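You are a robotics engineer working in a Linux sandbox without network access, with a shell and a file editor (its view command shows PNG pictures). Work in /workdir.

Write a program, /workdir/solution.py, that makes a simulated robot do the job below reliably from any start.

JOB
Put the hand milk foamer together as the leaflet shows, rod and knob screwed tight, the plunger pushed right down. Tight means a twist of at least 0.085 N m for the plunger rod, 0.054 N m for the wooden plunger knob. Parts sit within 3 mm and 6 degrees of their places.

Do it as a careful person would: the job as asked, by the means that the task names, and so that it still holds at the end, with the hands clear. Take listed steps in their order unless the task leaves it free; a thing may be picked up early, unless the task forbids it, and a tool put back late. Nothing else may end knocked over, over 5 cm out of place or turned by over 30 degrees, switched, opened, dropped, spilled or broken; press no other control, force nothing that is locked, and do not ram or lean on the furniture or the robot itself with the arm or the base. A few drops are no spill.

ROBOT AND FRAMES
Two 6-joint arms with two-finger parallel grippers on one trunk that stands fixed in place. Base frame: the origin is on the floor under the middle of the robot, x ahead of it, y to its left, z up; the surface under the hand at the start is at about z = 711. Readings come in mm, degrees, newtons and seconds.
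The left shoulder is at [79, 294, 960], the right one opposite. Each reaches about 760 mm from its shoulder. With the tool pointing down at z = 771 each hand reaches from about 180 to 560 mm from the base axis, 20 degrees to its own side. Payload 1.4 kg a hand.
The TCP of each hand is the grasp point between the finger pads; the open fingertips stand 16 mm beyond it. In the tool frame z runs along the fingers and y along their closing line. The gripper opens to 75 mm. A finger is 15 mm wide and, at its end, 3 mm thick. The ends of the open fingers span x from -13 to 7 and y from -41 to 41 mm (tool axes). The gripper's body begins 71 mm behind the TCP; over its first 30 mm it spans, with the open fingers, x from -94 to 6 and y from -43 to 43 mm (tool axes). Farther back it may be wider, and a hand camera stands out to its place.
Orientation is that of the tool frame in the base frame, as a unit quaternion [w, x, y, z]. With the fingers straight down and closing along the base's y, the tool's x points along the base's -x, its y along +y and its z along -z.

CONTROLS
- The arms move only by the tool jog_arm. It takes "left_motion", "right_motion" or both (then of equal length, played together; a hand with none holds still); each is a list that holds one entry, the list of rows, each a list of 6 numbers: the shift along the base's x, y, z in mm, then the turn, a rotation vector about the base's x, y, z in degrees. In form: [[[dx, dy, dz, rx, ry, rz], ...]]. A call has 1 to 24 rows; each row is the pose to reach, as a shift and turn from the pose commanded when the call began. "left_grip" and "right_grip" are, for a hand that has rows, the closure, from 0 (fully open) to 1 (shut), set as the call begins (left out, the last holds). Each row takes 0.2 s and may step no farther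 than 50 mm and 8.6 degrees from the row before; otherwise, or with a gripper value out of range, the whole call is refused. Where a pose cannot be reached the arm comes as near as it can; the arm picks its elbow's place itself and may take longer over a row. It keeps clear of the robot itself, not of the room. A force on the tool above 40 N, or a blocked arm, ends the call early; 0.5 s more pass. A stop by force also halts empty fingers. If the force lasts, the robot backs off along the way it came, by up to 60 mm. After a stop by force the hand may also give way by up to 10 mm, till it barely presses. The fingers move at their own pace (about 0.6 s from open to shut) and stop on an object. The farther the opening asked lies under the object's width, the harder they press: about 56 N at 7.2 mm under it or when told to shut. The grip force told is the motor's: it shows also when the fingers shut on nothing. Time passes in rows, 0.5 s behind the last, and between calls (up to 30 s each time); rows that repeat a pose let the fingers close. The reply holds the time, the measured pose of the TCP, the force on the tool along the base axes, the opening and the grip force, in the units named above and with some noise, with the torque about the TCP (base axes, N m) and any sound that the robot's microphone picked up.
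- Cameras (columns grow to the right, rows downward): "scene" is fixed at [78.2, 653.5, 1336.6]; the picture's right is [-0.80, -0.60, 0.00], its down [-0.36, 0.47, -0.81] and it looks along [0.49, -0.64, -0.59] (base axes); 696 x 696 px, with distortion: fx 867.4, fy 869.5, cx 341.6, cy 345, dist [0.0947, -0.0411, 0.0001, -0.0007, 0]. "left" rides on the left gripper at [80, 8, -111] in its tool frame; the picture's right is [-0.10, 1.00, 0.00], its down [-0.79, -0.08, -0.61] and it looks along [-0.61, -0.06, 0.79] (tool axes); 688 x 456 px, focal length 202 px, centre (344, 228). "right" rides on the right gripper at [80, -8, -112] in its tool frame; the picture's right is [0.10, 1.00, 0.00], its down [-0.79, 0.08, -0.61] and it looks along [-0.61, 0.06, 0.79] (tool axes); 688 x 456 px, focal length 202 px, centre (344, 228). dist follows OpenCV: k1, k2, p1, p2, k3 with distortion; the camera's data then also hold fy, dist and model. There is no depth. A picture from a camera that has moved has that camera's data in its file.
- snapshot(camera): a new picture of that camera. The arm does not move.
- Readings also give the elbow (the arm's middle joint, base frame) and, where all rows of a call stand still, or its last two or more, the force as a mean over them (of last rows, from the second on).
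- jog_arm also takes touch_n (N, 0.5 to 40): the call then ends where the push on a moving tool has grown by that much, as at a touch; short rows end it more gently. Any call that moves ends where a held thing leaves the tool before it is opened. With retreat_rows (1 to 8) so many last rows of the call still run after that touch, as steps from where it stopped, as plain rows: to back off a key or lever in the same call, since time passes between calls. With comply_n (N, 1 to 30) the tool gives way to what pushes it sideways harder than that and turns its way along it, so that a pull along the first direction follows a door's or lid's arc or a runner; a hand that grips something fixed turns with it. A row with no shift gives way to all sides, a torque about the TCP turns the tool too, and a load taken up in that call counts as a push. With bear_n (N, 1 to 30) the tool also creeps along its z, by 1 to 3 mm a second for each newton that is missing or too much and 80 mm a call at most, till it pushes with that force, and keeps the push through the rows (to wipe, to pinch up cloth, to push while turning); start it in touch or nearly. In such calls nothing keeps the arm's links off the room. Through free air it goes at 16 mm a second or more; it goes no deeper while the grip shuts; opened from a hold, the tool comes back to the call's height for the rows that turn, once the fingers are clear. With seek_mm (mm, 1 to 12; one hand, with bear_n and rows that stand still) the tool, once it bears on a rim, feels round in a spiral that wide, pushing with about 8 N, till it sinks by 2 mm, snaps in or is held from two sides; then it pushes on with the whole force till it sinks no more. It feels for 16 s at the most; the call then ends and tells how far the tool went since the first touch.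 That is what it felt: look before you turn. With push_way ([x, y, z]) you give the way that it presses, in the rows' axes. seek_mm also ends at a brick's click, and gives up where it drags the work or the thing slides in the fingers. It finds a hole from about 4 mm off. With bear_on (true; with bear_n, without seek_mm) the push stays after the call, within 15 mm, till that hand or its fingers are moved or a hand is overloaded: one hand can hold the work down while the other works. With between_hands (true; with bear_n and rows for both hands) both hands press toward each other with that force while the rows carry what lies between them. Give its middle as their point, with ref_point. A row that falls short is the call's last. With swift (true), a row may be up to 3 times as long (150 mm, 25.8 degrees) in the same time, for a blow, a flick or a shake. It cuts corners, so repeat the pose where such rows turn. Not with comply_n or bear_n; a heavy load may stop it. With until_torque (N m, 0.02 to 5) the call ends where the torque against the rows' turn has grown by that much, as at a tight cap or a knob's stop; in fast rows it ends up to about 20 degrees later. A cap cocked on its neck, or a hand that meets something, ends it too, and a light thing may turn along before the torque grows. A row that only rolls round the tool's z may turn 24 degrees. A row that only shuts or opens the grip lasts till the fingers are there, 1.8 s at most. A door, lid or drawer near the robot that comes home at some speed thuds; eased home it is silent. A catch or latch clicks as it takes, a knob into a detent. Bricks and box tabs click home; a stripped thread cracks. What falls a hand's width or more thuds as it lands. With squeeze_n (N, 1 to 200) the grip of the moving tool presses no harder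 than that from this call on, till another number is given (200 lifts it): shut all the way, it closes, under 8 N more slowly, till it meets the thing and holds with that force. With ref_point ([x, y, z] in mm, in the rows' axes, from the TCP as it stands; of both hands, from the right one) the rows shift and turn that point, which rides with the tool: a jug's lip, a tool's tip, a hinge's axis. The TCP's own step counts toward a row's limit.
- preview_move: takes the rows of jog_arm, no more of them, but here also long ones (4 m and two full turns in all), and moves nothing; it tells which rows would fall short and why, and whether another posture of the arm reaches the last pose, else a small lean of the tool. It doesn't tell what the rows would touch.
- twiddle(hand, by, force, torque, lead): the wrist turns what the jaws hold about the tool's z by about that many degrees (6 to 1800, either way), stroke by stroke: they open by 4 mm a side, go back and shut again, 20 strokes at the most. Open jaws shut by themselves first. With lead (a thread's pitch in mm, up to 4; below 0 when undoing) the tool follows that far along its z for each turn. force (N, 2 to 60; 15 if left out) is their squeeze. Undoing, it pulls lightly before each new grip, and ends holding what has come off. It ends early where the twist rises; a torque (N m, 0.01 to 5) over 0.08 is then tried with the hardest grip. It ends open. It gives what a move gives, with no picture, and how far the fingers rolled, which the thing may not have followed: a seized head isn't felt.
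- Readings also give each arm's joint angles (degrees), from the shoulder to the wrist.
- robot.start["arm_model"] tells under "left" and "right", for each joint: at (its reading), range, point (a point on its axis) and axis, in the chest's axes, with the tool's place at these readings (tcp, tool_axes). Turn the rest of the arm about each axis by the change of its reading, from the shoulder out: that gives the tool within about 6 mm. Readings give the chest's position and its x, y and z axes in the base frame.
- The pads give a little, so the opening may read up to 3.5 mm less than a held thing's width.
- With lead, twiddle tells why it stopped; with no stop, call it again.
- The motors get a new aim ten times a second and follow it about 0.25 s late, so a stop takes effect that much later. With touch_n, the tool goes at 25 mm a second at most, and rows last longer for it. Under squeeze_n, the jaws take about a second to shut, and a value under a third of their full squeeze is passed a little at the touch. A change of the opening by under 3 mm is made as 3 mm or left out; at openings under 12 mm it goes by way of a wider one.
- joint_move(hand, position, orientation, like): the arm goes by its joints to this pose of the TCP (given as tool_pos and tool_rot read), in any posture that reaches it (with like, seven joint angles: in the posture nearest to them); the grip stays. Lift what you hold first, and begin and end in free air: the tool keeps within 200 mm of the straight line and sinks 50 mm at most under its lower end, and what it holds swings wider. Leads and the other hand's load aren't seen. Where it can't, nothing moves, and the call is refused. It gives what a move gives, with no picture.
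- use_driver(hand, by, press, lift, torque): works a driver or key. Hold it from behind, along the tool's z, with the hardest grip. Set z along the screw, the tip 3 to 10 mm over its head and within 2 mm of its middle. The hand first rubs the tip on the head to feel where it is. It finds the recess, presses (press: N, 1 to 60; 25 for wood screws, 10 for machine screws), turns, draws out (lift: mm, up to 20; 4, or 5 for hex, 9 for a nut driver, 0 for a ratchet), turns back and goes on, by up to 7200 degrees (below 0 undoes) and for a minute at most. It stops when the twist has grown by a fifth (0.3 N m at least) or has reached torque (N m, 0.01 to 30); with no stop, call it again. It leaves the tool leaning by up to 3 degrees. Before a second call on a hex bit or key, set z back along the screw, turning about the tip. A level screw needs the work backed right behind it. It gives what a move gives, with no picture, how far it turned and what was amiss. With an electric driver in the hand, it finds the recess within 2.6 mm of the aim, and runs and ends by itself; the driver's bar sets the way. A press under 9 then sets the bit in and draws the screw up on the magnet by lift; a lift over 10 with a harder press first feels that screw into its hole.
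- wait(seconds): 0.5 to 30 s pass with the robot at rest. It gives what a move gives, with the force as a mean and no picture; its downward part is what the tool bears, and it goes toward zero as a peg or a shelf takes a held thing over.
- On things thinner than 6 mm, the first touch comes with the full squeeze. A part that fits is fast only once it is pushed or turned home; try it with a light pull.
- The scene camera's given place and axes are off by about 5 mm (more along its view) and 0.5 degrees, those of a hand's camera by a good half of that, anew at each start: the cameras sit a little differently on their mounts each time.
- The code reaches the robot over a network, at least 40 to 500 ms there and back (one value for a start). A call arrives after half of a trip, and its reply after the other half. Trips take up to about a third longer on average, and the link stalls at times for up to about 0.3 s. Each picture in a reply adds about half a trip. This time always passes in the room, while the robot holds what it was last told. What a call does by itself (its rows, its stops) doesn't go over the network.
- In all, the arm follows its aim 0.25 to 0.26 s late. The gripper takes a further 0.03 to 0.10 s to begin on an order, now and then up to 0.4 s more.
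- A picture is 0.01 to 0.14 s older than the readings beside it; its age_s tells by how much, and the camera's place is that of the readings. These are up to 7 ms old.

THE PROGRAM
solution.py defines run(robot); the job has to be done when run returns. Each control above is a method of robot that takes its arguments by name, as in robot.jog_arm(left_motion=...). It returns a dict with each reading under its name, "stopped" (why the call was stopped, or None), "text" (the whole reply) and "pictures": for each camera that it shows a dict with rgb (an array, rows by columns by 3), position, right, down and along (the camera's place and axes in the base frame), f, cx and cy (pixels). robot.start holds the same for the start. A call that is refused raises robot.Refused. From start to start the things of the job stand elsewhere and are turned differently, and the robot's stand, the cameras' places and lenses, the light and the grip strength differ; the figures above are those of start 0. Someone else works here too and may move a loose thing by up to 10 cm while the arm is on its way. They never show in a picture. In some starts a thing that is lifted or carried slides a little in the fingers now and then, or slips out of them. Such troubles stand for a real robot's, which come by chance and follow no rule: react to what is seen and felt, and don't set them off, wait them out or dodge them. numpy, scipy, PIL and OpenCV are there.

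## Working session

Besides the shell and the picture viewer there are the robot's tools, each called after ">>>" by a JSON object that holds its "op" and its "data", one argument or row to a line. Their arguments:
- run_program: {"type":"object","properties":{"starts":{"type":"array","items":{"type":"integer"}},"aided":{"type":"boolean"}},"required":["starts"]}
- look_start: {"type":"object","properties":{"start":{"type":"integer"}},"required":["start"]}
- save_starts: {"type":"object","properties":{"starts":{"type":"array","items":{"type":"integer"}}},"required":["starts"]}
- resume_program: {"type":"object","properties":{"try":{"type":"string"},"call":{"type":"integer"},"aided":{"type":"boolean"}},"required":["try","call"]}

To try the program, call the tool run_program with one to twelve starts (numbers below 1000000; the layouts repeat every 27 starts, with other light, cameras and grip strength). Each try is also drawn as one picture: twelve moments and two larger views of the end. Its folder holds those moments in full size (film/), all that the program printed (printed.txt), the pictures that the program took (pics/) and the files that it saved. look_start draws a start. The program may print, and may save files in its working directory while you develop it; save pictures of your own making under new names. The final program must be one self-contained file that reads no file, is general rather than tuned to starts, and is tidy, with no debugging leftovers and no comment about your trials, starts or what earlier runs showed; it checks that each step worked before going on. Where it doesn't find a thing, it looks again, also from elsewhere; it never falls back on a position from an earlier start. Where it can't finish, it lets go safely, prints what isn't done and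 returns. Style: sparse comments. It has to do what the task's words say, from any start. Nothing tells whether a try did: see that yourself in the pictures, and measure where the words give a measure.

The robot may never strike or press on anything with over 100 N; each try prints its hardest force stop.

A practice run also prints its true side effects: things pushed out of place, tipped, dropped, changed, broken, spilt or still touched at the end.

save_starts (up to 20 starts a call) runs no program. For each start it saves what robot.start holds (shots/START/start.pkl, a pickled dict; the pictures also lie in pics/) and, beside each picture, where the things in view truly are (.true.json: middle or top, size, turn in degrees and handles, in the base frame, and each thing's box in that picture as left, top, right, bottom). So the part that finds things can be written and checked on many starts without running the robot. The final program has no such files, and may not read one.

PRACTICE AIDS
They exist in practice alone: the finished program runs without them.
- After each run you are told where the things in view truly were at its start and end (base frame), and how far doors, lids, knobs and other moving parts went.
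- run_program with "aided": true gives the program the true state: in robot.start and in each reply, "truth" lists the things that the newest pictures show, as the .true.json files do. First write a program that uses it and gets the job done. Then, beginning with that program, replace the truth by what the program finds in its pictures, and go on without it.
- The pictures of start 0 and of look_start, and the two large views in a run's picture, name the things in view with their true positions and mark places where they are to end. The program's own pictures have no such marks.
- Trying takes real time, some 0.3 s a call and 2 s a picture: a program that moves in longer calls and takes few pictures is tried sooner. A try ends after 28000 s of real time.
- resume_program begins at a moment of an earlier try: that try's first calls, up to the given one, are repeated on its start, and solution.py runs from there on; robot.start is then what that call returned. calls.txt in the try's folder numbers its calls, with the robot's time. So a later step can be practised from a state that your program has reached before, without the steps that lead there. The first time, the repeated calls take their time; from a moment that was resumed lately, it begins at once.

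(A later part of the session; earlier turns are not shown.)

```bash
cd /workdir; cat src/b_vision.py src/c_arm.py
```

```text
# ---------------------------------------------------------------- pictures

FULL = 60
FINGER_INNER = np.array([[-5.88, 0, 13.5], [-10.59, 0, 8.5], [-18.94, 0, -1.5], [-28.35, 0, -16.5], [-38.11, 0, -31.5],
                         [-48.91, 0, -46.5]])
FINGER_OUTER = np.array([[6.5, 2.9, 12.5], [6.5, 4.54, 3.5], [6.5, 7.18, -11.5], [6.5, 13.33, -26.5],
                         [6.5, 19.66, -41.5], [6.5, 23.69, -51.5]])
FINGER_HULL = np.vstack([FINGER_INNER, FINGER_OUTER,
                         [[-6, 0, 15], [6.5, 0, 15], [6.5, 3, 15], [6.5, 0, -62], [6.5, 26, -58], [-60, 0, -58]]])
PALM_HULL = box_points((-94, -2), (-44, 44), (-61, -88))
MOTOR_HULL = box_points((-44, -14), (-27, 27), (-90, -200))


def both_fingers(points, width):
    one = points + [0, width / 2, 0]
    return one, one * [1, -1, 1]


def finger_outline(width):
    rows = []
    for number, chain in enumerate(both_fingers(FINGER_INNER, width) + both_fingers(FINGER_OUTER, width)):
        for a, b in zip(chain, chain[1:]):
            rows += [[*(a + t * (b - a)), *unit(b - a), number] for t in (np.arange(6) + 0.5) / 6]
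    return np.array(rows)


def sample(image, u):
    u = u.astype(np.float32)
    values = cv2.remap(image, u[..., 0], u[..., 1], cv2.INTER_CUBIC, borderMode=cv2.BORDER_REPLICATE)
    return values.reshape(*u.shape[:2], -1)


def directed(look):
    """Eight maps of how much more like an edge each pixel looks in one direction than across it, in units of 1 / FULL."""
    maps = [np.int8(FULL * look(float(np.cos(az)), float(np.sin(az)))) for az in np.arange(8) * np.pi / 8]
    return [np.int8(one - np.float32(0.8) * maps[i - 4]) for i, one in enumerate(maps)]


def edge_maps(image, cap):
    gx, gy = (cv2.Sobel(image, -1, i, 1 - i, scale=0.125).reshape(image.shape) for i in (1, 0))
    xx, xy, yy = (np.einsum('ijk,ijk->ij', a, b) for a, b in ((gx, gx), (gx, gy), (gy, gy)))
    return directed(lambda c, s: 1 - cap * cap / (c * c * xx + 2 * c * s * xy + s * s * yy + cap * cap))


def line_maps(grey, cap):
    """The like for thin dark lines, which count double."""
    def look(c, s):
        sides = [cv2.warpAffine(grey, np.c_[np.eye(2), [d * c, d * s]], grey.shape[::-1]) for d in (-2, 2)]
        dip = np.maximum(cv2.GaussianBlur(np.minimum(*sides) - grey, (0, 0), 0.7), 0)
        return 2 * dip * dip / (dip * dip + cap * cap)

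    return directed(look)


class Picture:
    def __init__(self, shot):
        self.rgb = shot['rgb']
        self.f, self.centre = shot['f'], np.array([shot['cx'], shot['cy']]) - 0.5
        self.size = np.array(self.rgb.shape[1::-1])
        level = np.percentile(self.rgb[::4, ::4], 85)
        tone = np.float32(170 * ((self.rgb.astype(np.float32) + 4) / level) ** 0.7)
        self.grey = np.clip(tone.mean(2), 0, 255).astype(np.uint8)
        self.soft = cv2.GaussianBlur(tone, (0, 0), 0.6)
        self.tint = 7 * cv2.GaussianBlur(tone[..., 2] - tone[..., 0], (0, 0), 1.0)[..., None]
        self.noise = 0.6 + 0.33 * np.median(np.abs(cv2.Laplacian(tone[:200, :, 1], -1)))
        self.maps, self.camera = {}, None
        self.free = np.ones(self.rgb.shape[:2], np.uint8)

    def edges(self, clear, blur):
        """Eight maps of edges; for glass, of the edges of its tint, and eight more of the lines printed on it."""
        if (clear, blur) not in self.maps:
            if blur:
                maps = [np.int8(cv2.GaussianBlur(np.int16(m), (0, 0), blur)) for m in self.edges(clear, 0)]
            elif clear:
                maps = edge_maps(self.tint, 8) + line_maps(self.soft.mean(2), 1.2 * self.noise)
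            else:
                maps = edge_maps(self.soft, 8)
            self.maps[clear, blur] = np.array(maps)
        return self.maps[clear, blur]

    def paint(self, name):
        """How well each pixel has that colour, up to FULL."""
        if name not in self.maps:
            rgb = cv2.GaussianBlur(self.rgb.astype(np.float32), (0, 0), 0.6) + 3
            pixels = rgb[::3, ::3].reshape(-1, 3)
            pale = pixels[np.argsort(pixels.min(1))[int(0.8 * len(pixels)):int(0.95 * len(pixels))]]
            red, green, blue = cv2.split(np.log(rgb / np.median(pale, 0)))
            colour = np.array([red - green, blue - green, green])
            for key, limits in PAINTS.items():
                low, high = np.float32(limits)[..., None, None]
                inside = np.minimum(colour - low, high - colour) / np.float32([0.06, 0.06, 0.4])[:, None, None]
                self.maps[key] = np.uint8(FULL * np.clip(0.5 + inside.min(0), 0, 1))
        return self.maps[name]

    def project(self, X):
        return X[..., :2] / np.maximum(X[..., 2:], 1.0) * self.f + self.centre

    def at(self, image, u, *index):
        col, row = (np.clip(u[..., i] + 0.5, 0, self.size[i] - 1).astype(int) for i in (0, 1))
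        return image[(*index, row, col)]

    def shows(self, X):
        return (X[..., 2] > 20) & (self.at(self.free, self.project(X)) > 0)

    def without(self, hulls):
        """The mask of free pixels, less the convex hulls of some point sets."""
        free = self.free.copy()
        for hull in hulls:
            u = np.clip(self.project(hull), -2000, 2000)
            cv2.fillConvexPoly(free, cv2.convexHull(np.int32(np.round(u))), 0)
        return cv2.erode(free, np.ones((3, 3)), borderValue=0)

    def mask_hand(self, mount, width):
        hulls = both_fingers(FINGER_HULL, width) + (PALM_HULL, MOTOR_HULL)
        self.free = cv2.erode(self.without(carry(inverse(mount), hull) for hull in hulls), np.ones((3, 3)))

    def rate(self, edges, dots, shifts, free):
        """How well edges and coloured dots fit at each shift, and the share in view.
        An edge's number is 1 on glass and 2 for a line printed on glass."""
        def gather(rows, image, *index):
            u = self.project(np.float32(rows[:, :3]) + np.float32(shifts)[:, None])
            shown = self.at(free, u)
            return np.sum(shown * self.at(image, u, *index), 1) / FULL, shown.sum(1)

        along = self.project(edges[:, :3] + 0.01 * edges[:, 3:6]) - self.project(edges[:, :3])
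        turn = np.round(np.arctan2(along[:, 0], -along[:, 1]) / np.pi * 8).astype(int) % 8
        total, count = np.zeros(len(shifts)), np.zeros(len(shifts))
        for kind in np.unique(edges[:, 6]):
            pick = edges[:, 6] == kind
            value, shown = gather(edges[pick], self.edges(bool(kind), 0.8), turn[pick] + 8 * (kind == 2))
            total, count = total + value, count + shown
        score, paints = np.maximum(total, 0) / np.maximum(count, 0.4 * len(edges) + 1), np.unique(dots[:, 6])
        for number in paints:
            name = list(PAINTS)[int(number)]
            value, shown = gather(dots[dots[:, 6] == number], self.paint(name))
            floor = 0.15 * (name == 'glass')
            score *= (floor + (1 - floor) * (value + 1) / (shown + 2)) ** (1 / len(paints))
        return score, count / max(len(edges), 1)

    def find_edges(self, u, n, contour, reach, clear):
        """The offset along n to the likeliest edge or thin line near each point, and its strength over the noise."""
        s = np.arange(-reach - 2, reach + 2.01, 0.5)
        along, line = n[:, ::-1] * [-1, 1], contour < 0
        apart = np.sum(np.square(u[:, None] - u), 2)
        pool = np.exp(-apart / (40 if clear else 10)) * (contour[:, None] == contour) * (n @ n.T > 0.7)
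        pool /= pool.sum(1, keepdims=True)

        def strips(image):
            values = sum(sample(image, (u + k * along)[:, None] + s[:, None] * n[:, None]) for k in (-0.6, 0.6)) / 2
            return np.tensordot(pool, values, 1)

        strip = strips(self.tint if clear else self.soft)
        g = norm(strip[:, 4:-2] - strip[:, 2:-4], axis=2)
        if line.any():
            grey = strips(self.soft)[line].mean(2)
            dip = np.minimum(grey[:, :-6], grey[:, 6:]) * 0.5 + (grey[:, :-6] + grey[:, 6:]) * 0.25 - grey[:, 3:-3]
            g[line] = 4 * np.maximum(dip, 0)
        g /= self.noise
        s = s[3:-3]
        peak = (g[:, 1:-1] >= g[:, :-2]) & (g[:, 1:-1] > g[:, 2:])
        score = peak * g[:, 1:-1] ** 0.7 * np.exp(-0.5 * (s[1:-1] / (0.6 * reach)) ** 2)
        j, i = score.argmax(1) + 1, np.arange(len(u))
        a, b, c = g[i, j - 1], g[i, j], g[i, j + 1]
        found = score.max(1) > 0
        return (s[j] + 0.25 * (a - c) / np.minimum(a - 2 * b + c, -1e-6)) * found, b * found

    def match(self, rows, middle, S, clear=False, floor=0.12):
        """Fits edges (camera frame) whose shift and turn about middle have the covariance S.

        Gives the best shift and turn, the cost (H, g) that the picture puts on them, and the share of edges found."""
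        X, T, contour = rows[:, :3], rows[:, 3:6], rows[:, 6]
        line = contour < 0
        slack = np.where(clear & ~line, 2.0, 1.0)

        def view(e):
            R = rot(e[3:])
            Y = (X - middle) @ R.T + middle + e[:3]
            u = self.project(Y)
            n = unit(self.project(Y + 0.01 * T @ R.T) - u)[:, ::-1] * [-1, 1]
            d = self.f / Y[:, 2:] * np.c_[n, -np.sum(n * Y[:, :2], 1) / Y[:, 2]]
            return u, n, np.c_[d, RAD * np.cross(Y - middle - e[:3], d)]

        e, spread = np.zeros(6), S
        u, n, A = view(e)
        turn = np.round(np.arctan2(n[:, 1], n[:, 0]) / np.pi * 8).astype(int) % 8 + 8 * line
        few = np.arange(0, len(X), 1 + len(X) // 140)
        for _ in range(3):
            values, vectors = np.linalg.eigh(spread)
            root = vectors * np.sqrt(np.maximum(values, 0))
            values, vectors = np.linalg.eigh(root.T @ A.T @ A @ root / len(A))
            pixels, ways = np.sqrt(np.maximum(values, 1e-9)), root @ vectors
            if pixels[-1] < 0.45 or len(few) < 10:
                break
            step = next(s for s in 0.7 * 1.2 ** np.arange(40) if np.prod(2 * (3.2 * pixels // s) + 1) < 9000)
            grid = np.array(list(itertools.product(*(np.arange(-(3.2 * p // step), 3.2 * p // step + 1) * step / p
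                                                     for p in pixels))))
            grid = grid[norm(grid, axis=1) < 3.6]
            E = e + grid @ ways.T
            Y = X[few] + E[:, None, :3] + RAD * np.cross(E[:, None, 3:], X[few] - middle)
            score = self.at(self.edges(clear, 0 if step < 1 else int(min(step + 0.5, 4))), self.project(Y), turn[few])
            score = score.mean(1)
            e = E[np.argmax(score - 0.006 * score.max() * np.sum(grid ** 2, 1))]
            if step < 1:
                break
            spread = ways * np.minimum(1, 0.6 * step / pixels) ** 2 @ ways.T
        for reach in (2.5, 2.0, 1.5, 1.5):
            u, n, A = view(e)
            off, strength = self.find_edges(u, n, contour, reach, clear)
            sd = slack * np.hypot(0.45, 4 / (strength + 1e-3))
            w = (strength > 2) / (1 + (off / (0.3 * reach * slack)) ** 2) ** 2 / sd ** 2
            outward = np.sign(np.sum(n * (u - u.mean(0)), 1)) * ~line
            B = np.c_[A, n, outward]
            H, g = B.T @ (w[:, None] * B), B.T @ (w * (off + A @ e))
            K = H[:6, 6:] @ np.linalg.inv(H[6:, 6:] + np.diag(1 / np.square([floor, floor, 0.6 if clear else 0.2])))
            H, g = H[:6, :6] - K @ H[6:, :6], g[:6] - K @ g[6:]
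            e = S @ np.linalg.solve(np.eye(6) + H @ S, g)
        u, n, _ = view(e)
        off, strength = self.find_edges(u, n, contour, 2.0, clear)
        return e, H, g, np.mean((np.abs(off) < 0.75 * slack) & (strength > 3))

    def room_turn(self, R, S):
        """The turn that lines the camera's axes R up with the room's straight edges, and its covariance."""
        lines = cv2.createLineSegmentDetector(cv2.LSD_REFINE_STD, 0.8).detect(self.grey)[0]
        lines = np.zeros((0, 4)) if lines is None else lines.reshape(-1, 4)
        middle, half = (lines[:, :2] + lines[:, 2:]) / 2, (lines[:, 2:] - lines[:, :2]) / 2
        keep = (norm(half, axis=1) > 11) & (self.at(self.free, middle) > 0)
        middle, half = (middle[keep] - self.centre) / self.f, half[keep]
        length = 2 * norm(half, axis=1)

        def miss(turn):
            axes = (rot(turn) @ R)[None]
            d = unit(axes[..., :2] - middle[:, None] * axes[..., 2:])
            return half[:, None, 0] * d[..., 1] - half[:, None, 1] * d[..., 0]

        spans = [np.arange(-n, n + 1) * 1.5 for n in np.minimum(3 * np.sqrt(np.diag(S)), 10) // 1.5]
        turn = np.array(max(itertools.product(*spans), key=lambda t: length @ np.exp(
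            -0.5 * (np.abs(miss(t)).min(1) / (length / 2) / RAD) ** 2)))
        for slack in (1.2, 0.8, 0.5, 0.3, 0.2, 0.2):
            r = miss(turn)
            pick = np.arange(len(r)), np.abs(r).argmin(1)
            J = np.stack([(miss(turn + 0.01 * d) - r)[pick] / 0.01 for d in np.eye(3)], 1)
            sd = np.hypot(0.1 + 0.5 / np.sqrt(length), slack * RAD * length / 4)
            w = 1 / sd ** 2 / (1 + (r[pick] / sd / 2) ** 2) ** 2
            H = J.T @ (w[:, None] * J) + np.eye(3) / 25
            turn = turn - np.linalg.solve(H, J.T @ (w * r[pick]))
        return turn, 4 * np.linalg.inv(H) + 0.12 ** 2 * np.eye(3)


# ---------------------------------------------------------------- the arms

LINKS = np.array([[20, 0, 0], [0, 0, 264], [245, 0, 60], [74, 0, 0], [0, 0, 0], [166.3, 0, -44]], float)
FLANGE = np.array([[0, 0, 1], [0, 1, 0], [-1, 0, 0]], float)
LOWEST = np.array([-140, -80, 30, -85, 5, -116])
HIGHEST = np.array([165, 114, 170, 85, 175, 116])
FRICTION = np.array([0.23, 0.9, 0.32, 0.18, 0.3, 0.25])
COARSENESS = np.array([0.8, 0.1, 0.8, 0.1, 0.1, 0.04])
STIFFNESS = np.array([80, 80, 80, 10, 10, 10]) * RAD
OFFSET_DOUBT = np.array([0.5, 0.5, 0.5, 3.5, 2.5, 2.5])
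SAG = np.array([0, 0.04, 0.02, 0.4, 0.7, 0])
PLAY = np.array([0.1, 0, 0, 0.04, 0.05, 0])
PLAY_DOUBT = np.array([0.05, 0, 0, 0.04, 0.04, 0])
BORNE = np.triu(np.ones((6, 5)), -1) * [1.2, 0.9, 0.4, 0.35, 0.6] * 9.81e-3
DAMPING = 0.01
STRAIGHT = 13.8
FULL_WIDTH = 75.0
WANDER = np.array([0.05, 0.04, 0.04, 0.07, 0.06, 0.1, 0.35, 0.35, 0.35])


class Arm:
    """One arm: its nominal kinematics, the errors on top of them as learnt from pictures, and plain moves."""

    def __init__(self, robot, belief, side):
        self.robot, self.belief, self.side = robot, belief, side
        self.sign = s = 1 if side == 'left' else -1
        self.shoulder = np.round(robot.start['chest position']) + [60, 300 * s, 0]
        self.axes = np.array([[0, 0, -s], [0, 1, 0], [0, 1, 0], [0, 1, 0], [0, 0, s], [-s, 0, 0]], float)
        along = unit(np.array([-0.609, -0.0597 * s, 0.7909]))
        right = unit(np.array([-0.0975 * s, 0.9952, 0]))
        right = unit(right - along * (right @ along))
        self.told_mount = frame([80, 7.8 * s, -110.9], np.c_[right, np.cross(along, right), along])
        self.mount = self.told_mount
        self.joint_slot = belief.add(np.c_[OFFSET_DOUBT, [0.12] * 6, [0.12] * 6, 0.3 * SAG, PLAY_DOUBT].ravel())
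        self.base_slot = belief.add([30, 30, 30, 0.2, 0.2, 0.4, 1.5, 1.5, 1.5])
        self.tool_slot = belief.add([0.8, 0.4, 1.0, 0.2, 0.2, 0.2])
        belief.x[self.joint_slot] = np.c_[np.zeros((6, 3)), SAG, PLAY].ravel()
        belief.x[self.base_slot][3:6] = 0.2 * s, -0.45, 0
        belief.x[self.tool_slot][3:] = 0.07, -0.19, 0
        self.wander_slot = belief.add(WANDER)
        self.q, self.lag, self.width, self.torque = None, 0.0, FULL_WIDTH, np.zeros(3)
        self.lead = np.array([-FRICTION, FRICTION])
        self.read(robot.start)
        self.aim = self.nominal(self.q)
        belief.update(self.jacobian(self.aim[:3, 3])[:3], np.eye(3) / 5 ** 2, np.zeros(3))

    def chain(self, q):
        p, R, points, axes = self.shoulder, np.eye(3), [], []
        for axis, link, angle in zip(self.axes, LINKS, q - [0, 0, 90, 0, 90, 0]):
            points.append(p)
            axes.append(R @ axis)
            R = R @ rot(axis * angle)
            p = p + R @ link
        return frame(p, R @ FLANGE), np.array(points), np.array(axes)

    def nominal(self, q):
        return self.chain(q)[0]

    def joints(self, T):
        """The readings for a nominal pose, or None."""
        R, s = T[:3, :3], self.sign
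        wrist = T[:3, 3] - R @ [44, 0, 166.3] - self.shoulder
        az = np.arctan2(wrist[1], wrist[0]) / RAD
        Q = rot([0, 0, -az]) @ R
        pitch = (np.arctan2(-Q[2, 2], Q[0, 2]) / RAD + 90) % 360 - 90
        yaw = np.arcsin(np.clip(Q[1, 2], -1, 1)) / RAD
        M = (rot([0, pitch, 0]) @ rot([0, 0, yaw])).T @ Q
        out = np.hypot(wrist[0], wrist[1]) - 20 - 74 * np.cos(pitch * RAD)
        up = wrist[2] + 74 * np.sin(pitch * RAD)
        upper, fore, span = 264.0, np.hypot(245, 60), np.hypot(out, up)
        if not upper - fore < span < upper + fore:
            return None
        q2 = 90 - (np.arctan2(up, out) + np.arccos((upper ** 2 + span ** 2 - fore ** 2) / (2 * upper * span))) / RAD
        q3 = 180 + (np.arctan2(60, 245) - np.arccos((upper ** 2 + fore ** 2 - span ** 2) / (2 * upper * fore))) / RAD
        return np.array([-s * az, q2, q3, pitch - q2 - q3 + 90, 90 + s * yaw, -s * np.arctan2(M[2, 1], M[1, 1]) / RAD])

    def error_terms(self, q):
        """What each joint's error depends on: its angle, its load and its play, and a seeming shift of the whole arm."""
        T, points, axes = self.chain(q)
        centres = np.vstack([(points[1:4] + points[2:5]) / 2, points[4] + np.outer([30, 90], T[:3, 2])])
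        lever = BORNE @ centres - BORNE.sum(1)[:, None] * points
        load = lever[:, 0] * axes[:, 1] - lever[:, 1] * axes[:, 0]
        terms = np.c_[np.ones(6), np.sin(q * RAD), np.cos(q * RAD), load, np.r_[self.lag, np.tanh(load[1:] / 0.03)]]
        J = np.c_[np.cross(axes, T[:3, 3] - points) / 1000, axes]
        return terms, J @ np.linalg.inv(J.T @ J + DAMPING ** 2 * np.eye(6))[:, :3] / 1000 / RAD

    def bend(self, q):
        """The part of the joints' errors that grows as the elbow straightens; it follows the posture only slowly."""
        return self.error_terms(q)[1] @ self.belief.x[self.base_slot][:3]

    def true_chain(self, q):
        x, (terms, give) = self.belief.x, self.error_terms(q)
        wander, base, tool = x[self.wander_slot], x[self.base_slot], x[self.tool_slot]
        q = q + np.sum(terms * x[self.joint_slot].reshape(terms.shape), 1) + wander[:6] + give @ base[:3]
        T, points, axes = self.chain(q)
        B = shifted(turned(np.eye(4), rot(base[3:6]), self.shoulder), base[6:] + wander[6:])
        return B @ T @ frame(tool[:3], rot(tool[3:])), carry(B, points), axes @ B[:3, :3].T

    def pose(self, q=None):
        return self.true_chain(self.q if q is None else q)[0]

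    def camera(self):
        return self.pose() @ self.mount

    def jacobian(self, at):
        (T, points, axes), (terms, give) = self.true_chain(self.q), self.error_terms(self.q)
        each = np.c_[RAD * np.cross(axes, at - points), axes].T
        J = np.zeros((6, len(self.belief.x)))
        J[:, self.joint_slot] = (each[:, :, None] * terms).reshape(6, -1)
        J[:, self.base_slot] = np.c_[each @ give, twist_map(np.eye(3), self.shoulder, at)[:, 3:], np.eye(6, 3)]
        J[:, self.tool_slot] = twist_map(T[:3, :3], T[:3, 3], at)
        J[:, self.wander_slot] = np.c_[each, np.eye(6, 3)]
        return J

    def solve(self, T, within=0.05):
        """The readings at which the tool truly has the pose T, or None."""
        guess = T @ inverse(self.pose()) @ self.nominal(self.q)
        if self.joints(guess) is None:
            guess = shifted(guess, 45 * unit(self.shoulder - T[:3, 3]))
        for _ in range(10):
            q = self.joints(guess)
            if q is None or np.any((q < LOWEST - 10) | (q > HIGHEST + 10)):
                return None
            error = inverse(self.pose(q)) @ T
            if norm(error[:3, 3]) + 3 * norm(rotvec(error[:3, :3])) < within:
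                sound = np.all((q > LOWEST) & (q < HIGHEST)) and abs(self.bend(q)[2]) < 0.55 * (q[2] - STRAIGHT)
                return q if sound else None
            guess = guess @ error
        return None

    def moved_to(self, q):
        if self.q is not None:
            change = np.abs(q - self.q)
            keep = np.exp(-np.r_[change[:6] / 25 + change.sum() / 300, [change.sum() / 150] * 3] - 0.002)
            self.belief.fade(self.wander_slot, keep, WANDER * np.sqrt(1 - keep ** 2))
            self.lag = float(np.clip(self.lag - (q - self.q)[0] / PLAY[0], -1, 1))
            self.belief.fade(self.wander_slot, 1.0, np.eye(9)[0] * min(0.06, 0.015 + 0.02 * change.sum()))
        self.q = q

    def read(self, reply):
        s = self.side
        q = np.delete(reply[s + '_joint angles'], 2)
        T, points, axes = self.chain(q)
        J = RAD * np.cross(axes, T[:3, 3] - points)
        self.moved_to(q + J @ np.linalg.solve(J.T @ J + 3 * np.eye(3), reply[s + '_tool_pos'] - T[:3, 3]))
        self.width = reply[s + '_gripper_width']
        self.torque = np.array(reply[s + '_torque'])

    def picture(self):
        picture = Picture(self.robot.snapshot(camera=self.side)['pictures'][self.side])
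        picture.mask_hand(self.mount, self.width)
        return picture

    def send(self, aims, width=None, **options):
        """Commands a list of joint aims, one a row, in as many calls as it takes."""
        if width is not None:
            options[self.side + '_grip'] = float(np.clip(1 - width / FULL_WIDTH, 0, 1))
        poses, last = [], self.aim
        for q in aims:
            T = self.nominal(q)
            shift, turn = T[:3, 3] - last[:3, 3], rotvec(T[:3, :3] @ last[:3, :3].T)
            count = int(max(norm(shift) / 45, norm(turn) / 8.2) / (3 if options.get('swift') else 1)) + 1
            poses += [frame(last[:3, 3] + shift * k / count, rot(turn * k / count) @ last[:3, :3])
                      for k in range(1, count + 1)]
            last = T
        while poses:
            size = 24
            while any(norm(rotvec(T[:3, :3] @ self.aim[:3, :3].T)) > 170 for T in poses[:size]):
                size -= 1
            part, poses = poses[:size], poses[size:]
            rows = [[*map(float, T[:3, 3] - self.aim[:3, 3]), *map(float, rotvec(T[:3, :3] @ self.aim[:3, :3].T))]
                    for T in part]
            reply = self.robot.jog_arm(**{self.side + '_motion': [rows]}, **options)
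            self.read(reply)
            self.aim = part[-1]
            if reply['stopped']:
                self.aim = self.nominal(self.q)
                return reply
        return reply

    def leading(self, way):
        """How far each joint's aim has to lie ahead for it to move that way (-1 to 1) against its friction."""
        return self.lead.mean(0) + way * (self.lead[1] - self.lead[0]) / 2

    def pressing(self, q, force):
        """How far the aims have to lie from the posture q for the tool to press straight down with that force."""
        if not force:
            return 0.0
        T, points, axes = self.true_chain(q)
        return -force * np.cross(axes, T[:3, 3] - points)[:, 2] / 1000 / STIFFNESS

    def follow(self, waypoints, step=30.0, turn=6.0, press=0.0, rest=True, **options):
        """Moves through joint waypoints and comes to rest."""
        path = [self.q]
        for q in waypoints:
            a, b = self.nominal(path[-1]), self.nominal(q)
            count = int(max(norm(b[:3, 3] - a[:3, 3]) / step, np.abs(q - path[-1]).max() / turn,
                            np.abs(self.bend(q) - self.bend(path[-1])).max() / 0.5)) + 1
            path += list(np.linspace(path[-1], q, count + 1)[1:])
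        aims, way = [], np.zeros(6)
        for a, b in zip(path, path[1:]):
            way = np.clip(way + 25 * (b - a), -1, 1)
            aims.append(b + self.leading(way) + self.pressing(b, press))
        eased = aims[-1] + self.leading(0.3 * way) - self.leading(way)
        return self.send(aims + ([aims[-1]] * 3 + [eased] if rest else []), **options)

    def lean(self, before, after, **options):
        """Changes the force with which the tool presses down, where it stands."""
        forces = np.linspace(before, after, 2 + int(abs(after - before) / 4))[1:]
        return self.send([self.q + self.leading(0) + self.pressing(self.q, f) for f in forces], **options)

    def nudge(self, change, learn=True, **options):
        """Moves the joints by a little, and learns their friction from where they stop."""
        start, way = self.q, np.sign(change) * (np.abs(change) > 0.02)
        aims = [start + change * t + self.leading(way * u) for t, u in ((0, 0.8), (0.4, 1), (0.8, 1), (1, 1), (1, 1), (1, 1))]
        reply = self.send(aims + [start + change + self.leading(0.3 * way)], **options)
        for j in np.flatnonzero(way * learn):
            self.lead[int(way[j] > 0), j] += 0.35 * np.clip((start + change - self.q)[j], -0.3, 0.3)
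        return reply

    def inch(self, at, shift, turn=(0, 0, 0), **options):
        """Shifts a point by a few millimetres, with the joints that do so most finely."""
        weight = np.array([1, 1, 0.5, 0.2, 0.2, 0])
        A = self.rates(at) * weight[:, None]
        change = np.linalg.solve(A.T @ A + np.diag(COARSENESS ** 2), A.T @ (np.r_[shift, turn] * weight))
        change[[0, 2]] *= np.abs(change[[0, 2]]) > 0.2
        free, fixed = [1, 3, 4, 5], A[:, [0, 2]] @ change[[0, 2]]
        A = A[:, free]
        change[free] = np.linalg.solve(A.T @ A + np.diag(COARSENESS[free] ** 2), A.T @ (np.r_[shift, turn] * weight - fixed))
        return self.nudge(change, **options)

    def rates(self, at):
        """The shift of a point and the turn for one degree of each joint, as columns."""
        _, points, axes = self.true_chain(self.q)
        return np.c_[RAD * np.cross(axes, at - points), axes].T

    def line(self, T, start=None, step=10.0):
        """Joint waypoints along the straight line to the true pose T, or None."""
        A = self.pose() if start is None else start
        shift, turn = T[:3, 3] - A[:3, 3], rotvec(T[:3, :3] @ A[:3, :3].T)
        count = int(max(norm(shift) / step, norm(turn) / 8)) + 1
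        path = [self.solve(frame(A[:3, 3] + shift * k / count, rot(turn * k / count) @ A[:3, :3]))
                for k in range(1, count + 1)]
        return None if any(q is None for q in path) else path

    def slide(self, T, step=10.0, **options):
        path = self.line(T, step=max(step, 4))
        if path is None:
            raise Trouble(f'the {self.side} arm cannot reach')
        return self.follow(path, step + 0.5, **options)

    def grip(self, width, **options):
        q = self.joints(self.aim)
        return self.send([q], width, **options)
```

```bash
cd /workdir; cat src/d_world.py src/e_finder.py
```

```text
# ---------------------------------------------------------------- the table and what is on it

FOUND, SURE = 0.42, 0.56
SEEN = 0.12
MARGIN = 18.0
ALOFT = 930.0
FINGER_SKIN = np.array([[5 + a * (back - 5), b * thick * (1 - 0.4 * a), z]
                        for z, back, thick in ((16, -7, 3), (6, -16, 4.5), (-6, -25, 7), (-18, -32, 10), (-30, -40, 15),
                                               (-42, -48, 20), (-54, -75, 25), (-64, -94, 25))
                        for a in (0, 0.33, 0.67, 1) for b in (0, 1)])
PALM_SKIN = np.vstack([box_points(np.linspace(-94, 6, 8), np.linspace(-46, 46, 7), (-62, -96)),
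                       box_points((-74, -44, -14), (-30, 0, 30), (-125, -160, -200)),
                       box_points((10, 30, 50), (-10, 10), (-114,)),
                       box_points((68, 96), (-20, 0, 20), (-104, -130))])


class World:
    def __init__(self, robot):
        self.robot, self.belief = robot, Belief()
        self.arms = [Arm(robot, self.belief, side) for side in ('left', 'right')]
        self.left, self.right = self.arms
        self.things = {name: Body(self.belief, name, shape) for name, shape in SHAPES.items()}
        self.fixtures = {}
        self.front, self.back, self.left_end = 300.0, 740.0, 460.0

    def __getitem__(self, name):
        return self.things[name]

    def present(self):
        return [b for b in self.things.values() if b.known and b.root().known]

    def group(self, body):
        return [b for b in self.present() if b.rides_on(body)]

    def gaps(self, body, spots):
        """The room left round a thing if it stood at each of these spots."""
        solids = [(b.shape, b.pose()) for b in self.present() if not b.rides_on(body)] + list(self.fixtures.values())
        return np.min([np.full(len(spots), 500.0)] + [shape.distance(carry(inverse(T), spots + h * UP))
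                       for shape, T in solids for h in (5, 25, 60)], 0) - body.shape.radius

    def calibrate(self, arm, pictures):
        """Finds how the camera truly sits on the hand, from the fingers in several pictures laid over each other."""
        blend = Picture({'rgb': np.mean([p.rgb for p in pictures], 0), 'f': pictures[0].f,
                         'cx': pictures[0].centre[0] + 0.5, 'cy': pictures[0].centre[1] + 0.5})
        rows = carry_rows(inverse(arm.told_mount), finger_outline(arm.width))
        e = blend.match(rows, np.zeros(3), np.diag(np.square([3, 3, 3, 0.25, 0.25, 0.25])))[0]
        arm.mount = arm.told_mount @ inverse(frame(e[:3], rot(e[3:])))

    def take_room(self, arm, picture):
        def doubt():
            J = arm.jacobian(np.zeros(3))[3:]
            return J, J @ self.belief.P @ J.T

        J, S = doubt()
        R = arm.camera()[:3, :3]
        turn, noise = picture.room_turn(R, S)
        if turn @ np.linalg.solve(S + noise, turn) > 20:
            return
        H, R = np.linalg.inv(noise), rot(turn) @ R
        if norm(turn) > 1:
            self.belief.update(J, H, H @ turn, narrow=False)
        self.belief.update(doubt()[0], H, H @ rotvec(R @ arm.camera()[:3, :3].T))

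    def snap(self, arm, picture=None):
        """Takes a picture, or one taken at the present posture, and works out the camera's pose for it."""
        picture = picture or arm.picture()
        self.take_room(arm, picture)
        picture.camera = arm.camera()
        return picture

    @staticmethod
    def unhidden(rows, eye, solids):
        for shape, T in solids:
            X, spot = carry(inverse(T), rows[:, :3]), carry(inverse(T), eye)
            ray, middle = unit(X - spot), shape.height / 2 * UP - spot
            near = norm(np.cross(ray, middle), axis=1) < np.hypot(shape.radius, shape.height / 2)
            if near.any():
                near[near] = shape.hides(X[near], spot)
                rows = rows[~near]
        return rows

    def edges_of(self, body, camera, picture):
        """The edges of a thing that the picture should show, in the camera's frame, and their share of all."""
        T = body.pose()
        eye = carry(inverse(T), camera[:3, 3])
        rows = carry_rows(T, body.shape.outline(eye, max(0.8, 2 * norm(eye - body.shape.height / 2 * UP) / picture.f)))
        solids = [(b.shape, b.pose()) for b in self.present() if b is not body and not b.shape.clear]
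        shown = self.unhidden(rows[picture.shows(carry(inverse(camera), rows[:, :3]))], camera[:3, 3], solids)
        return carry_rows(inverse(camera), shown), len(shown) / max(len(rows), 1)

    def template(self, picture, bodies, move, screens=()):
        """The edges and coloured dots of some things after a move, in the camera's frame; none from behind glass."""
        eye, edges, dots = picture.camera[:3, 3], [], []
        solids = [(b.shape, move @ b.pose()) for b in bodies] + [(b.shape, b.pose()) for b in screens]
        for i, (shape, T) in enumerate(solids[:len(bodies)]):
            spot, others = carry(inverse(T), eye), solids[:i] + solids[i + 1:]
            rows = shape.outline(spot, np.clip(3 * norm(spot) / picture.f, 2, shape.radius / 2 + 2))
            rows[:, 6] = np.where(rows[:, 6] < 0, 2, shape.clear)
            # Glass is known by its printed lines from near by, and by its tint from afar.
            lined = shape.clear and norm(spot - shape.height / 2 * UP) < 200
            edges.append(self.unhidden(carry_rows(T, rows[lined | (rows[:, 6] < 2)]), eye, others))
            dots.append(self.unhidden(carry_rows(T, shape.patches(spot)[:0 if lined else None]), eye, others))
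        edges, dots = (carry_rows(inverse(picture.camera), np.vstack(rows)) for rows in (edges, dots))
        return edges[::1 + len(edges) // 200], dots

    def mask(self, picture, body):
        """The pixels in which a standing thing is not confused with others."""
        drums = [carry(inverse(picture.camera) @ b.pose(), drum) for b in self.present()
                 if not b.rides_on(body) and (b.parent or not b.shape.clear) for drum in b.shape.skin()]
        return picture.without(X for X in drums if X[:, 2].min() > 20)

    def rate(self, picture, body, move, shifts, free):
        """How well a thing, with all that is on it, would fit if it were moved and then shifted by each of shifts."""
        edges, dots = self.template(picture, self.group(body), move)
        return picture.rate(edges, dots, shifts @ picture.camera[:3, :3], free)

    def compare(self, picture, bodies, shift):
        """The scores of the edges that show only if these things have stayed, and only if they have shifted."""
        screens = [b for b in self.present() if b not in bodies]
        cases = [self.template(picture, bodies, move, screens)[0] for move in (np.eye(4), frame(shift))]
        span, scores = np.arange(-2, 2.1, 0.5), []
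        for edges, rival in (cases, cases[::-1]):
            apart = norm(picture.project(edges[:, None, :3]) - picture.project(rival[:, :3]), axis=2)
            edges = edges[apart.min(1, initial=9) > 3]
            scores.append(picture.rate(edges, np.zeros((0, 7)), box_points(span, span, [0]), picture.free)[0].max())
        return scores

    def track(self, arm, picture, body):
        """Looks for a thing round its believed pose, as it may slide in the fingers or be dragged on the table.
        Gives the score there, or None if it is out of view."""
        if body.parent:
            tool, span, free = body.parent.pose(), np.arange(-12, 12.1, 1.2), picture.free
            shifts, pivot = box_points(span, [0], span) @ tool[:3, :3].T, carry(tool, [0, 0, 10])
            angles = np.arange(-36, 37, 3.0)
            moves = [turned(np.eye(4), rot(angle * tool[:3, 1]), pivot) for angle in angles]
        else:
            span, free = np.arange(-16, 16.1), self.mask(picture, body)
            shifts, angles, moves = box_points(span, span, [0]), np.zeros(1), [np.eye(4)]
        score, shown = np.moveaxis([self.rate(picture, body, move, shifts, free) for move in moves], 1, 0)
        far = np.hypot(norm(shifts, axis=1), angles[:, None] / 2)
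        if shown.flat[far.argmin()] < 0.15:
            return None
        i, j = np.unravel_index(np.argmax(score * (1 - far / 150)), score.shape)
        here = score[far < 1.8].max()
        if score[i, j] > max(SEEN, 1.15 * here):
            before, move = self.agreement(arm, picture, body), shifted(moves[i], shifts[j])
            doubts = self.belief.P.copy()
            body.move(move)
            body.loosen([1.5, 1.5, 1.5, 1, 2, 1] if body.parent else [1, 1, 0, 0, 0, 0])
            if self.agreement(arm, picture, body) >= before + (0.1 + abs(angles[i]) / 80 if body.parent else 0):
                return score[i, j]
            body.move(inverse(move))
            self.belief.P = doubts
        return here

    def agreement(self, arm, picture, body):
        return sum(self.measure(arm, picture, b, learn=False) or 0 for b in self.group(body))

    def measure(self, arm, picture, body, learn=True):
        """Fits one thing in a picture. Gives the share of its edges that were found, or None if it is out of view."""
        camera, middle = arm.camera(), body.point(body.shape.height / 2)
        rows, visible = self.edges_of(body, camera, picture)
        if len(rows) < 14 or visible < 0.2:
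            return None
        J = np.kron(np.eye(2), camera[:3, :3].T) @ (body.jacobian(middle) - arm.jacobian(middle))
        S = J @ self.belief.P @ J.T
        e, H, g, share = picture.match(rows, carry(inverse(camera), middle), S, body.shape.clear)
        if e @ (g - H @ e) > 30:
            share = min(share, 0.3)
        if learn and share > FOUND:
            # A held thing looks the same in every picture, so further ones add little.
            weight = 1 / (1 + body.root().repeats) ** 2 if body.rides_on(arm) else 1
            self.belief.update(J, weight * H, weight * g)
        return share

    def look(self, arm, *restless, picture=None):
        """Takes a picture into the filter, and notes for each thing how well it was where it is believed to be."""
        picture = self.snap(arm, picture)
        for body in restless:
            body.score = self.track(arm, picture, body)
        shown = {b: len(self.edges_of(b, picture.camera, picture)[0]) for b in self.present()
                 if norm(b.point() - picture.camera[:3, 3]) < 480}
        for body in self.things.values():
            body.match = None
        for body in sorted(filter(shown.get, shown), key=lambda b: (b.shape.clear, np.trace(b.doubt(arm)[:3, :3]) / shown[b])):
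            body.match = self.measure(arm, picture, body)
        for body in shown:
            body.repeats += body.parent is arm and self.match(body) > FOUND
        picture.camera = arm.camera()
        return picture

    def match(self, body):
        """How well a thing, or anything on it, was seen in the last picture."""
        return max((b.match or 0 for b in self.group(body)), default=0)

    def clearance(self, arm, poses, width=None, ignore=(), between=()):
        """The least gap for each tool pose between the hand, with what it holds, and everything else."""
        poses = np.array(poses).reshape(-1, 4, 4)
        fingers = np.vstack(both_fingers(FINGER_SKIN, arm.width if width is None else width))
        tool = inverse(arm.pose())
        held = [carry(tool @ b.pose(), drum) for b in self.group(arm) for drum in b.shape.skin()]
        skin = np.vstack([PALM_SKIN, fingers] + held)
        X = np.einsum('nij,kj->nki', poses[:, :3, :3], skin) + poses[:, None, :3, 3]
        gap = X[:, :len(PALM_SKIN), 2].min(1) - TABLE
        wrist, along = poses[:, :3] @ [-44, 0, -166, 1], poses[:, :3, 2]
        out = unit((wrist - arm.shoulder) * [1, 1, 0])
        knuckle = wrist - 74 * unit(out * np.sum(out * along, 1, keepdims=True) + UP * along)
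        for shape, T in self.fixtures.values():
            for joint in (wrist, knuckle, knuckle - 80 * out):
                gap = np.minimum(gap, shape.distance(carry(inverse(T), joint)) - 42)
        solids = [(b.shape, b.pose(), b in between) for b in self.present() if not b.rides_on(arm) and b not in ignore]
        for shape, T, gripped in solids + [(shape, T, False) for shape, T in self.fixtures.values()]:
            Y = X[:, :len(PALM_SKIN)] if gripped else X
            gap = np.minimum(gap, shape.distance(carry(inverse(T), Y.reshape(-1, 3))).reshape(len(Y), -1).min(1))
        return gap

    def raised(self, arm, T, z):
        """The pose T lifted to the height z, and drawn in toward the shoulder as far as the reach demands."""
        inward = unit((arm.shoulder - T[:3, 3]) * [1, 1, 0])
        for pull in range(0, 160, 15):
            via = shifted(T, max(z - T[2, 3], 0) * UP + pull * inward)
            if arm.solve(via, 1) is not None:
                return via
        return None

    def inside(self, points):
        """How far points lie within the table's front and left edges."""
        return np.minimum(points[..., 0] - self.front, self.left_end - points[..., 1])

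    def route(self, arm, start, T, z, lane):
        """Joint waypoints up from start to the height z, across (drawn in to x = lane) and down to T."""
        rising = z > start[2, 3] + 1
        a, b = self.raised(arm, start, z) if rising else start, self.raised(arm, T, z)
        if a is None or b is None:
            return None
        up, down, last = arm.line(a, start, 20) if rising else [arm.q], arm.line(T, b, 20), arm.solve(b)
        if up is None or down is None or last is None:
            return None
        low, high = sorted([a[:3, 3], b[:3, 3]], key=lambda point: point[2])
        turns = []
        for q in np.linspace(up[-1], last, 2 + int(abs(last[0] - up[-1][0]) / 7)):
            via = arm.pose(q)
            out = (via[:3, 3] - arm.shoulder) * [1, 1, 0]
            via = shifted(via, out * min(max((lane - arm.shoulder[0]) / out[0], 330 / norm(out)) - 1, 0))
            if self.group(arm):
                via[2, 3] = np.clip(high[2] + 130 - 1.2 * norm((via[:3, 3] - high)[:2]), low[2], high[2])
            turns.append(arm.solve(via, 0.3))
            if turns[-1] is None:
                return None
        return up, [up[-1], *turns, last], down

    def plan(self, arm, T, floor=TABLE, width=None):
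        """Joint waypoints to the true pose T by the lowest clear way above the floor, or None.
        A load is kept over the table where that can be done."""
        start, best = arm.pose(), (-np.inf, None)
        ends = np.minimum(self.clearance(arm, [start, T], width) - 3, MARGIN)
        low, high = sorted([start[2, 3], T[2, 3]])
        heights = np.arange(max(low, floor), max(high + 80, TABLE + 330), 24)
        for z, lane in itertools.product(heights, self.front + np.array([500, 80, 35, -30, -100])):
            route = self.route(arm, start, T, z, lane)
            if route is None:
                continue
            up, turns, down = route
            across = [arm.pose(q) for a, b in zip(turns, turns[1:])
                      for q in np.linspace(a, b, int(np.abs((b - a) * [4, 3, 3, 2, 2, 1]).max() / 6) + 2)[1:]]
            along = np.cumsum(norm(np.diff([P[:3, 3] for P in across[:1] + across], axis=0), axis=1) + 1)
            need = np.minimum(MARGIN, np.minimum(ends[0] + along / 3, ends[1] + (along[-1] - along) / 3))
            poses = np.array([arm.pose(q) for q in up] + across + [arm.pose(q) for q in down])
            gap = self.clearance(arm, poses, width)
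            spare = np.min(gap - np.r_[[ends[0]] * len(up), need, [ends[1]] * len(down)])
            for load in self.group(arm)[:1]:
                inside = self.inside((poses @ inverse(start) @ load.pose())[:, :3, 3])
                spare = min(spare, 0) + min(inside.min() + 8 - min(30, inside[0], inside[-1]), 0) / 20
            if spare > best[0] and gap.min() > min(4, *ends):
                best = spare, up + turns[1:] + down
            if spare >= 0:
                break
        return best[1]

    def go(self, arm, path, width=None):
        if arm.follow(path, width=width)['stopped']:
            raise Trouble(f'the {arm.side} hand was stopped on its way')

    def travel(self, arm, T, floor=TABLE, width=None):
        path = self.plan(arm, T, floor, width) or floor > TABLE and self.plan(arm, T, TABLE, width)
        if not path:
            raise Trouble(f'there is no clear way for the {arm.side} hand')
        self.go(arm, path, width)

    def park(self, arm):
        T = frame([290, 380 * arm.sign, 960], attitude(0, 10))
        if norm(arm.pose()[:3, 3] - T[:3, 3]) > 30:
            self.travel(arm, T, ALOFT)

    def make_room(self, arm):
        self.park(self.right if arm is self.left else self.left)

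    def stances(self, arm, point, grip, rises, **how):
        """The pose grip (relative to an upright frame at point) turned to each way that is in reach and clear over
        the range of rises, as (merit, pose), best first."""
        ahead = np.arctan2(*(point - arm.shoulder)[1::-1]) / RAD + np.arctan2(*grip[:2, 1]) / RAD
        found = []
        for yaw in range(-120, 121, 10) if norm(point - arm.shoulder) < 800 else ():
            T = frame(point, rot([0, 0, ahead + yaw])) @ grip
            joints = [arm.solve(shifted(T, rise * UP), 1) for rise in rises]
            if all(q is not None for q in joints):
                room = min(np.min(np.minimum(q - LOWEST, HIGHEST - q)) for q in joints)
                found.append((min(room, 25) / 3 - abs(yaw) / 40, T))
        if not found:
            return []
        heights = np.linspace(rises[0], rises[-1], 2 + int((rises[-1] - rises[0]) / 20))
        gaps = self.clearance(arm, [shifted(T, h * UP) for _, T in found for h in heights], **how)
        found = [(merit + min(gap, 20) / 2 - 2 * max(10 - gap, 0), T)
                 for (merit, T), gap in zip(found, gaps.reshape(len(found), -1).min(1)) if gap > 3]
        return sorted(found, key=lambda s: -s[0])



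# ---------------------------------------------------------------- finding things

# Two sets of poses from which the left hand sees the table: position, yaw and pitch. The right hand mirrors them.
LOOKOUTS = ((((400, 230, 960), -15, 25), ((380, 170, 960), -45, 10), ((380, 300, 960), 20, 30)),
            (((440, 300, 950), -35, 15), ((440, 90, 950), -10, 15), ((430, 160, 950), 35, 15)))
PEG_HEIGHT, STAND_FLOOR = 22.0, 6.0
PLANT = Lathe((0, 0), (56, 0), (56, 90), (30, 90), (30, 250), (75, 250), (75, 380), (100, 380), (100, 620), (0, 620))
PEG = Lathe((0, 0), (6, 0), (6, 32), (0, 32))


class Finder:
    def __init__(self, world):
        self.world, self.calibrated = world, False

    def tour(self, lookouts):
        """Pictures of the whole table, each with the arm and the posture that it was taken at."""
        w, views = self.world, []
        for arm in w.arms:
            w.make_room(arm)
            for (x, y, z), yaw, pitch in lookouts:
                w.travel(arm, frame([x, y * arm.sign, z], attitude(yaw * arm.sign, pitch)), ALOFT)
                views.append((arm, arm.q, arm.picture()))
            if not self.calibrated:
                w.calibrate(arm, [picture for owner, _, picture in views if owner is arm])
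        w.park(w.right)
        self.calibrated = True
        self.replay(views, w.snap)
        return views

    def replay(self, views, use):
        now = [(arm, arm.q) for arm in self.world.arms]
        for arm, q, picture in views:
            arm.moved_to(q)
            use(arm, picture=picture)
            picture.maps.clear()
        for arm, q in now:
            arm.moved_to(q)

    def scan(self, pictures, body, xs, ys, z):
        """The best score for a thing on a grid at the height z, and its place."""
        w = self.world
        spots = box_points(xs, ys, [z]).reshape(len(xs), len(ys), 3)
        total, weight = np.zeros((2, len(xs), len(ys)))
        for picture in pictures:
            free, (score, shown) = w.mask(picture, body), np.zeros((2, len(xs), len(ys)))
            for i, j in itertools.product(range(0, len(xs), 30), range(0, len(ys), 30)):
                cell = np.s_[i:i + 30, j:j + 30]
                X = spots[cell].reshape(-1, 3)
                if picture.shows(carry(inverse(picture.camera), X)).any():
                    rated = w.rate(picture, body, frame(X.mean(0) - body.point()), X - X.mean(0), free)
                    score[cell], shown[cell] = np.reshape(rated, (2, *score[cell].shape))
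            shown *= shown > 0.3
            total += shown * (score + cv2.dilate(score, np.ones((5, 5))) * (len(pictures) > 1))
            weight += shown
        merit = (total / np.maximum(weight, 0.6 * min(len(pictures), 3)) / min(len(pictures), 2)).ravel()
        spots = spots.reshape(-1, 3)
        if z < TABLE + 5:
            merit[w.gaps(body, spots) < -8] = 0
        return merit.max(), spots[merit.argmax()]

    def locate(self, pictures, body, least, near=None):
        """Searches for a thing that stands upright, and puts it there if it scores well enough."""
        w, handle = self.world, self.world['handle']
        low, high, step = np.array([w.front, -480]), np.array([w.back, w.left_end]), 3.0
        if near is not None:
            low, high, step = np.maximum(low, near[:2] - 130), np.minimum(high, near[:2] + 130), 2.0
        xs, ys = (np.arange(a, b, step) for a, b in zip(low, high))
        before = body.known, handle.known
        body.known, handle.known = True, handle.known and body is not handle.parent
        grids = [(xs, ys, TABLE)]
        if 'disc' in body.name:
            grids.append((xs, ys, TABLE + PEG_HEIGHT))
        if body is w['rod']:
            x, y, z = w['stand'].point(STAND_FLOOR)
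            grids.append((x + np.arange(-6, 7, 2), y + np.arange(-6, 7, 2), z))
        score, spot = max((self.scan(pictures, body, *grid) for grid in grids), key=lambda found: found[0])
        body.known, handle.known = before
        if score > least:
            body.put(None, frame(spot), [3, 3, 0.1 if spot[2] == TABLE else 0.5, 0.1, 0.1, 3])
            if body is w['holder']:
                self.find_handle(pictures)
        return score > least

    def find_handle(self, pictures):
        w, cup, handle = self.world, self.world['holder'], self.world['handle']
        handle.put(cup, frame([HANDLE_OUT, 0, 0]), [1, 0.1, 1, 0, 0, 0])
        merit = []
        for angle in range(0, 360, 30):
            move = turned(np.eye(4), rot(angle * UP), cup.point())
            shifts = np.array([(rot(a * UP) - np.eye(3)) @ (move @ handle.pose() - cup.pose())[:3, 3] for a in range(-15, 15, 2)])
            rated = [w.rate(p, handle, move, shifts, p.free) for p in pictures]
            merit += list(sum(score * shown for score, shown in rated) / (0.5 + sum(shown for _, shown in rated)))
        cup.move(turned(np.eye(4), rot((2 * np.argmax(merit) - 15) * UP), cup.point()))

    def find_plant(self, pictures):
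        """Finds the potted plant by the near side of its stems."""
        spots = box_points(np.arange(450, 800, 4), np.arange(-500, 500, 4), [TABLE])
        green = count = 0
        for p in pictures:
            X = carry(inverse(p.camera), spots[:, None] + box_points([-12], [0], np.arange(80, 160, 8)))
            green += np.sum(p.shows(X) * p.at(cv2.GaussianBlur(p.paint('green'), (0, 0), 2), p.project(X)), 1)
            count += p.shows(X).sum(1)
        merit = green / FULL / (count + 10)
        if merit.max() > 0.2:
            self.world.fixtures['plant'] = PLANT, frame(spots[merit.argmax()])

    @staticmethod
    def table_beyond(pictures, line, way):
        """How far the table top goes on from a line of points on it: to the first long edge that the pictures agree on."""
        offsets, votes = np.arange(-8, 130, 2.0), 0
        for p in pictures:
            X = carry(inverse(p.camera), line + offsets[:, None, None] * way)
            grey, shown = sample(p.soft, p.project(X)).mean(2), p.shows(X)
            steps = np.array([np.median(step[both]) if both.sum() > 30 else 0
                              for step, both in zip(grey[3:] - grey[:-3], shown[3:] & shown[:-3])])
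            votes += np.clip(steps, -10, 10)
        votes = np.abs(votes)
        return offsets[np.argmax(votes > 0.8 * votes.max())] + 3 if votes.max() > 15 else 0.0

    def find_bounds(self, pictures):
        w = self.world
        corners = np.array([b.point() + side * b.shape.radius for b in w.present() if not b.parent for side in (-1, 1)])
        (front, right, _), (back, left, _) = corners.min(0), corners.max(0)
        line = np.linspace([front, right - 150, TABLE], [front, left, TABLE], 120)
        w.front = front - self.table_beyond(pictures, line, [-1, 0, 0])
        line = np.linspace([w.front + 10, left, TABLE], [back, left, TABLE], 80)
        w.left_end = left + self.table_beyond(pictures, line, [0, 1, 0])
        w.back = max([back] + [T[0, 3] for _, T in w.fixtures.values()])
        w.fixtures['back'] = Block([0, -600, 0], [100, 600, 300]), frame([w.back + 25, 0, TABLE], rot([0, 15, 0]))

    def find_rest(self):
        w = self.world
        black, red = (w[name].point() * [1, 1, 0] + TABLE * UP for name in ('black disc', 'red disc'))
        board = frame((black + red) / 2, swing(np.array([1.0, 0, 0]), unit(black - red)))
        w.fixtures.update({'rest': (Block([-82, -27, 0], [82, 27, 12]), board),
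                           'black peg': (PEG, frame(black)), 'red peg': (PEG, frame(red))})

    def search(self, bodies):
        """Looks all over the table for things, and again from elsewhere for those not found."""
        w = self.world
        for lookouts in LOOKOUTS:
            views = self.tour(lookouts)
            pictures = [picture for _, _, picture in views]
            if 'plant' not in w.fixtures:
                self.find_plant(pictures)
            for body in bodies:
                if not body.known:
                    self.locate(pictures, body, 0.15)
            self.replay(views, w.look)
            missing = [body.name for body in bodies if not body.known]
            if not missing:
                return pictures
        raise Trouble(f'the {" and the ".join(missing)} cannot be seen standing on the table')

    def survey(self):
        w = self.world
        w['rod'].put(w['stand'], frame(STAND_FLOOR * UP), [0.5, 0.5, 0.3, 1.5, 1.5, 0])
        pictures = self.search([b for b in w.things.values() if b.name not in ('handle', 'rod')])
        self.find_bounds(pictures)
        self.find_rest()

    def find(self, body):
        if not body.root().known:
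            self.search([body.root()])

    def confirm(self, arm, body):
        """Looks at a standing thing. Raises Moved if it is not where it was, having found it again if it can."""
        w, root = self.world, body.root()
        for _ in range(2):
            picture = w.look(arm, root)
            if root.score is None or w.match(root) > (FOUND if root.score > SEEN else SURE):
                return
            root.jolt(2)
        if self.locate([picture], root, max(0.25, 1.3 * root.score), root.point()):
            w.look(arm, root)
        elif root.score > 1.5 * SEEN:
            return
        else:
            root.known = False
        raise Moved(f'the {root.name} is not where it was')

    def confirm_seat(self, body):
        """Sees that a thing sits where it was put; if that is in doubt, also that it stands nowhere else."""
        w, sightings = self.world, []
        nearest = min(w.arms, key=lambda arm: norm(arm.pose()[:3, 3] - body.point()))

        def look(arm, picture):
            w.look(arm, picture=picture)
            sightings.append(w.match(body))

        for _ in range(2):
            self.confirm(nearest, body)
            sightings.append(w.match(body))
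            if sightings[-1] > SURE:
                return
            body.jolt(2.5)
        views = self.tour(LOOKOUTS[0])
        self.replay(views, look)
        if sorted(sightings)[-2] < SURE and self.locate([picture for _, _, picture in views], body, 0.25):
            raise Moved(f'the {body.name} has come off')
        if max(sightings) < FOUND:
            raise Trouble(f'the {body.name} cannot be seen in its place')
```

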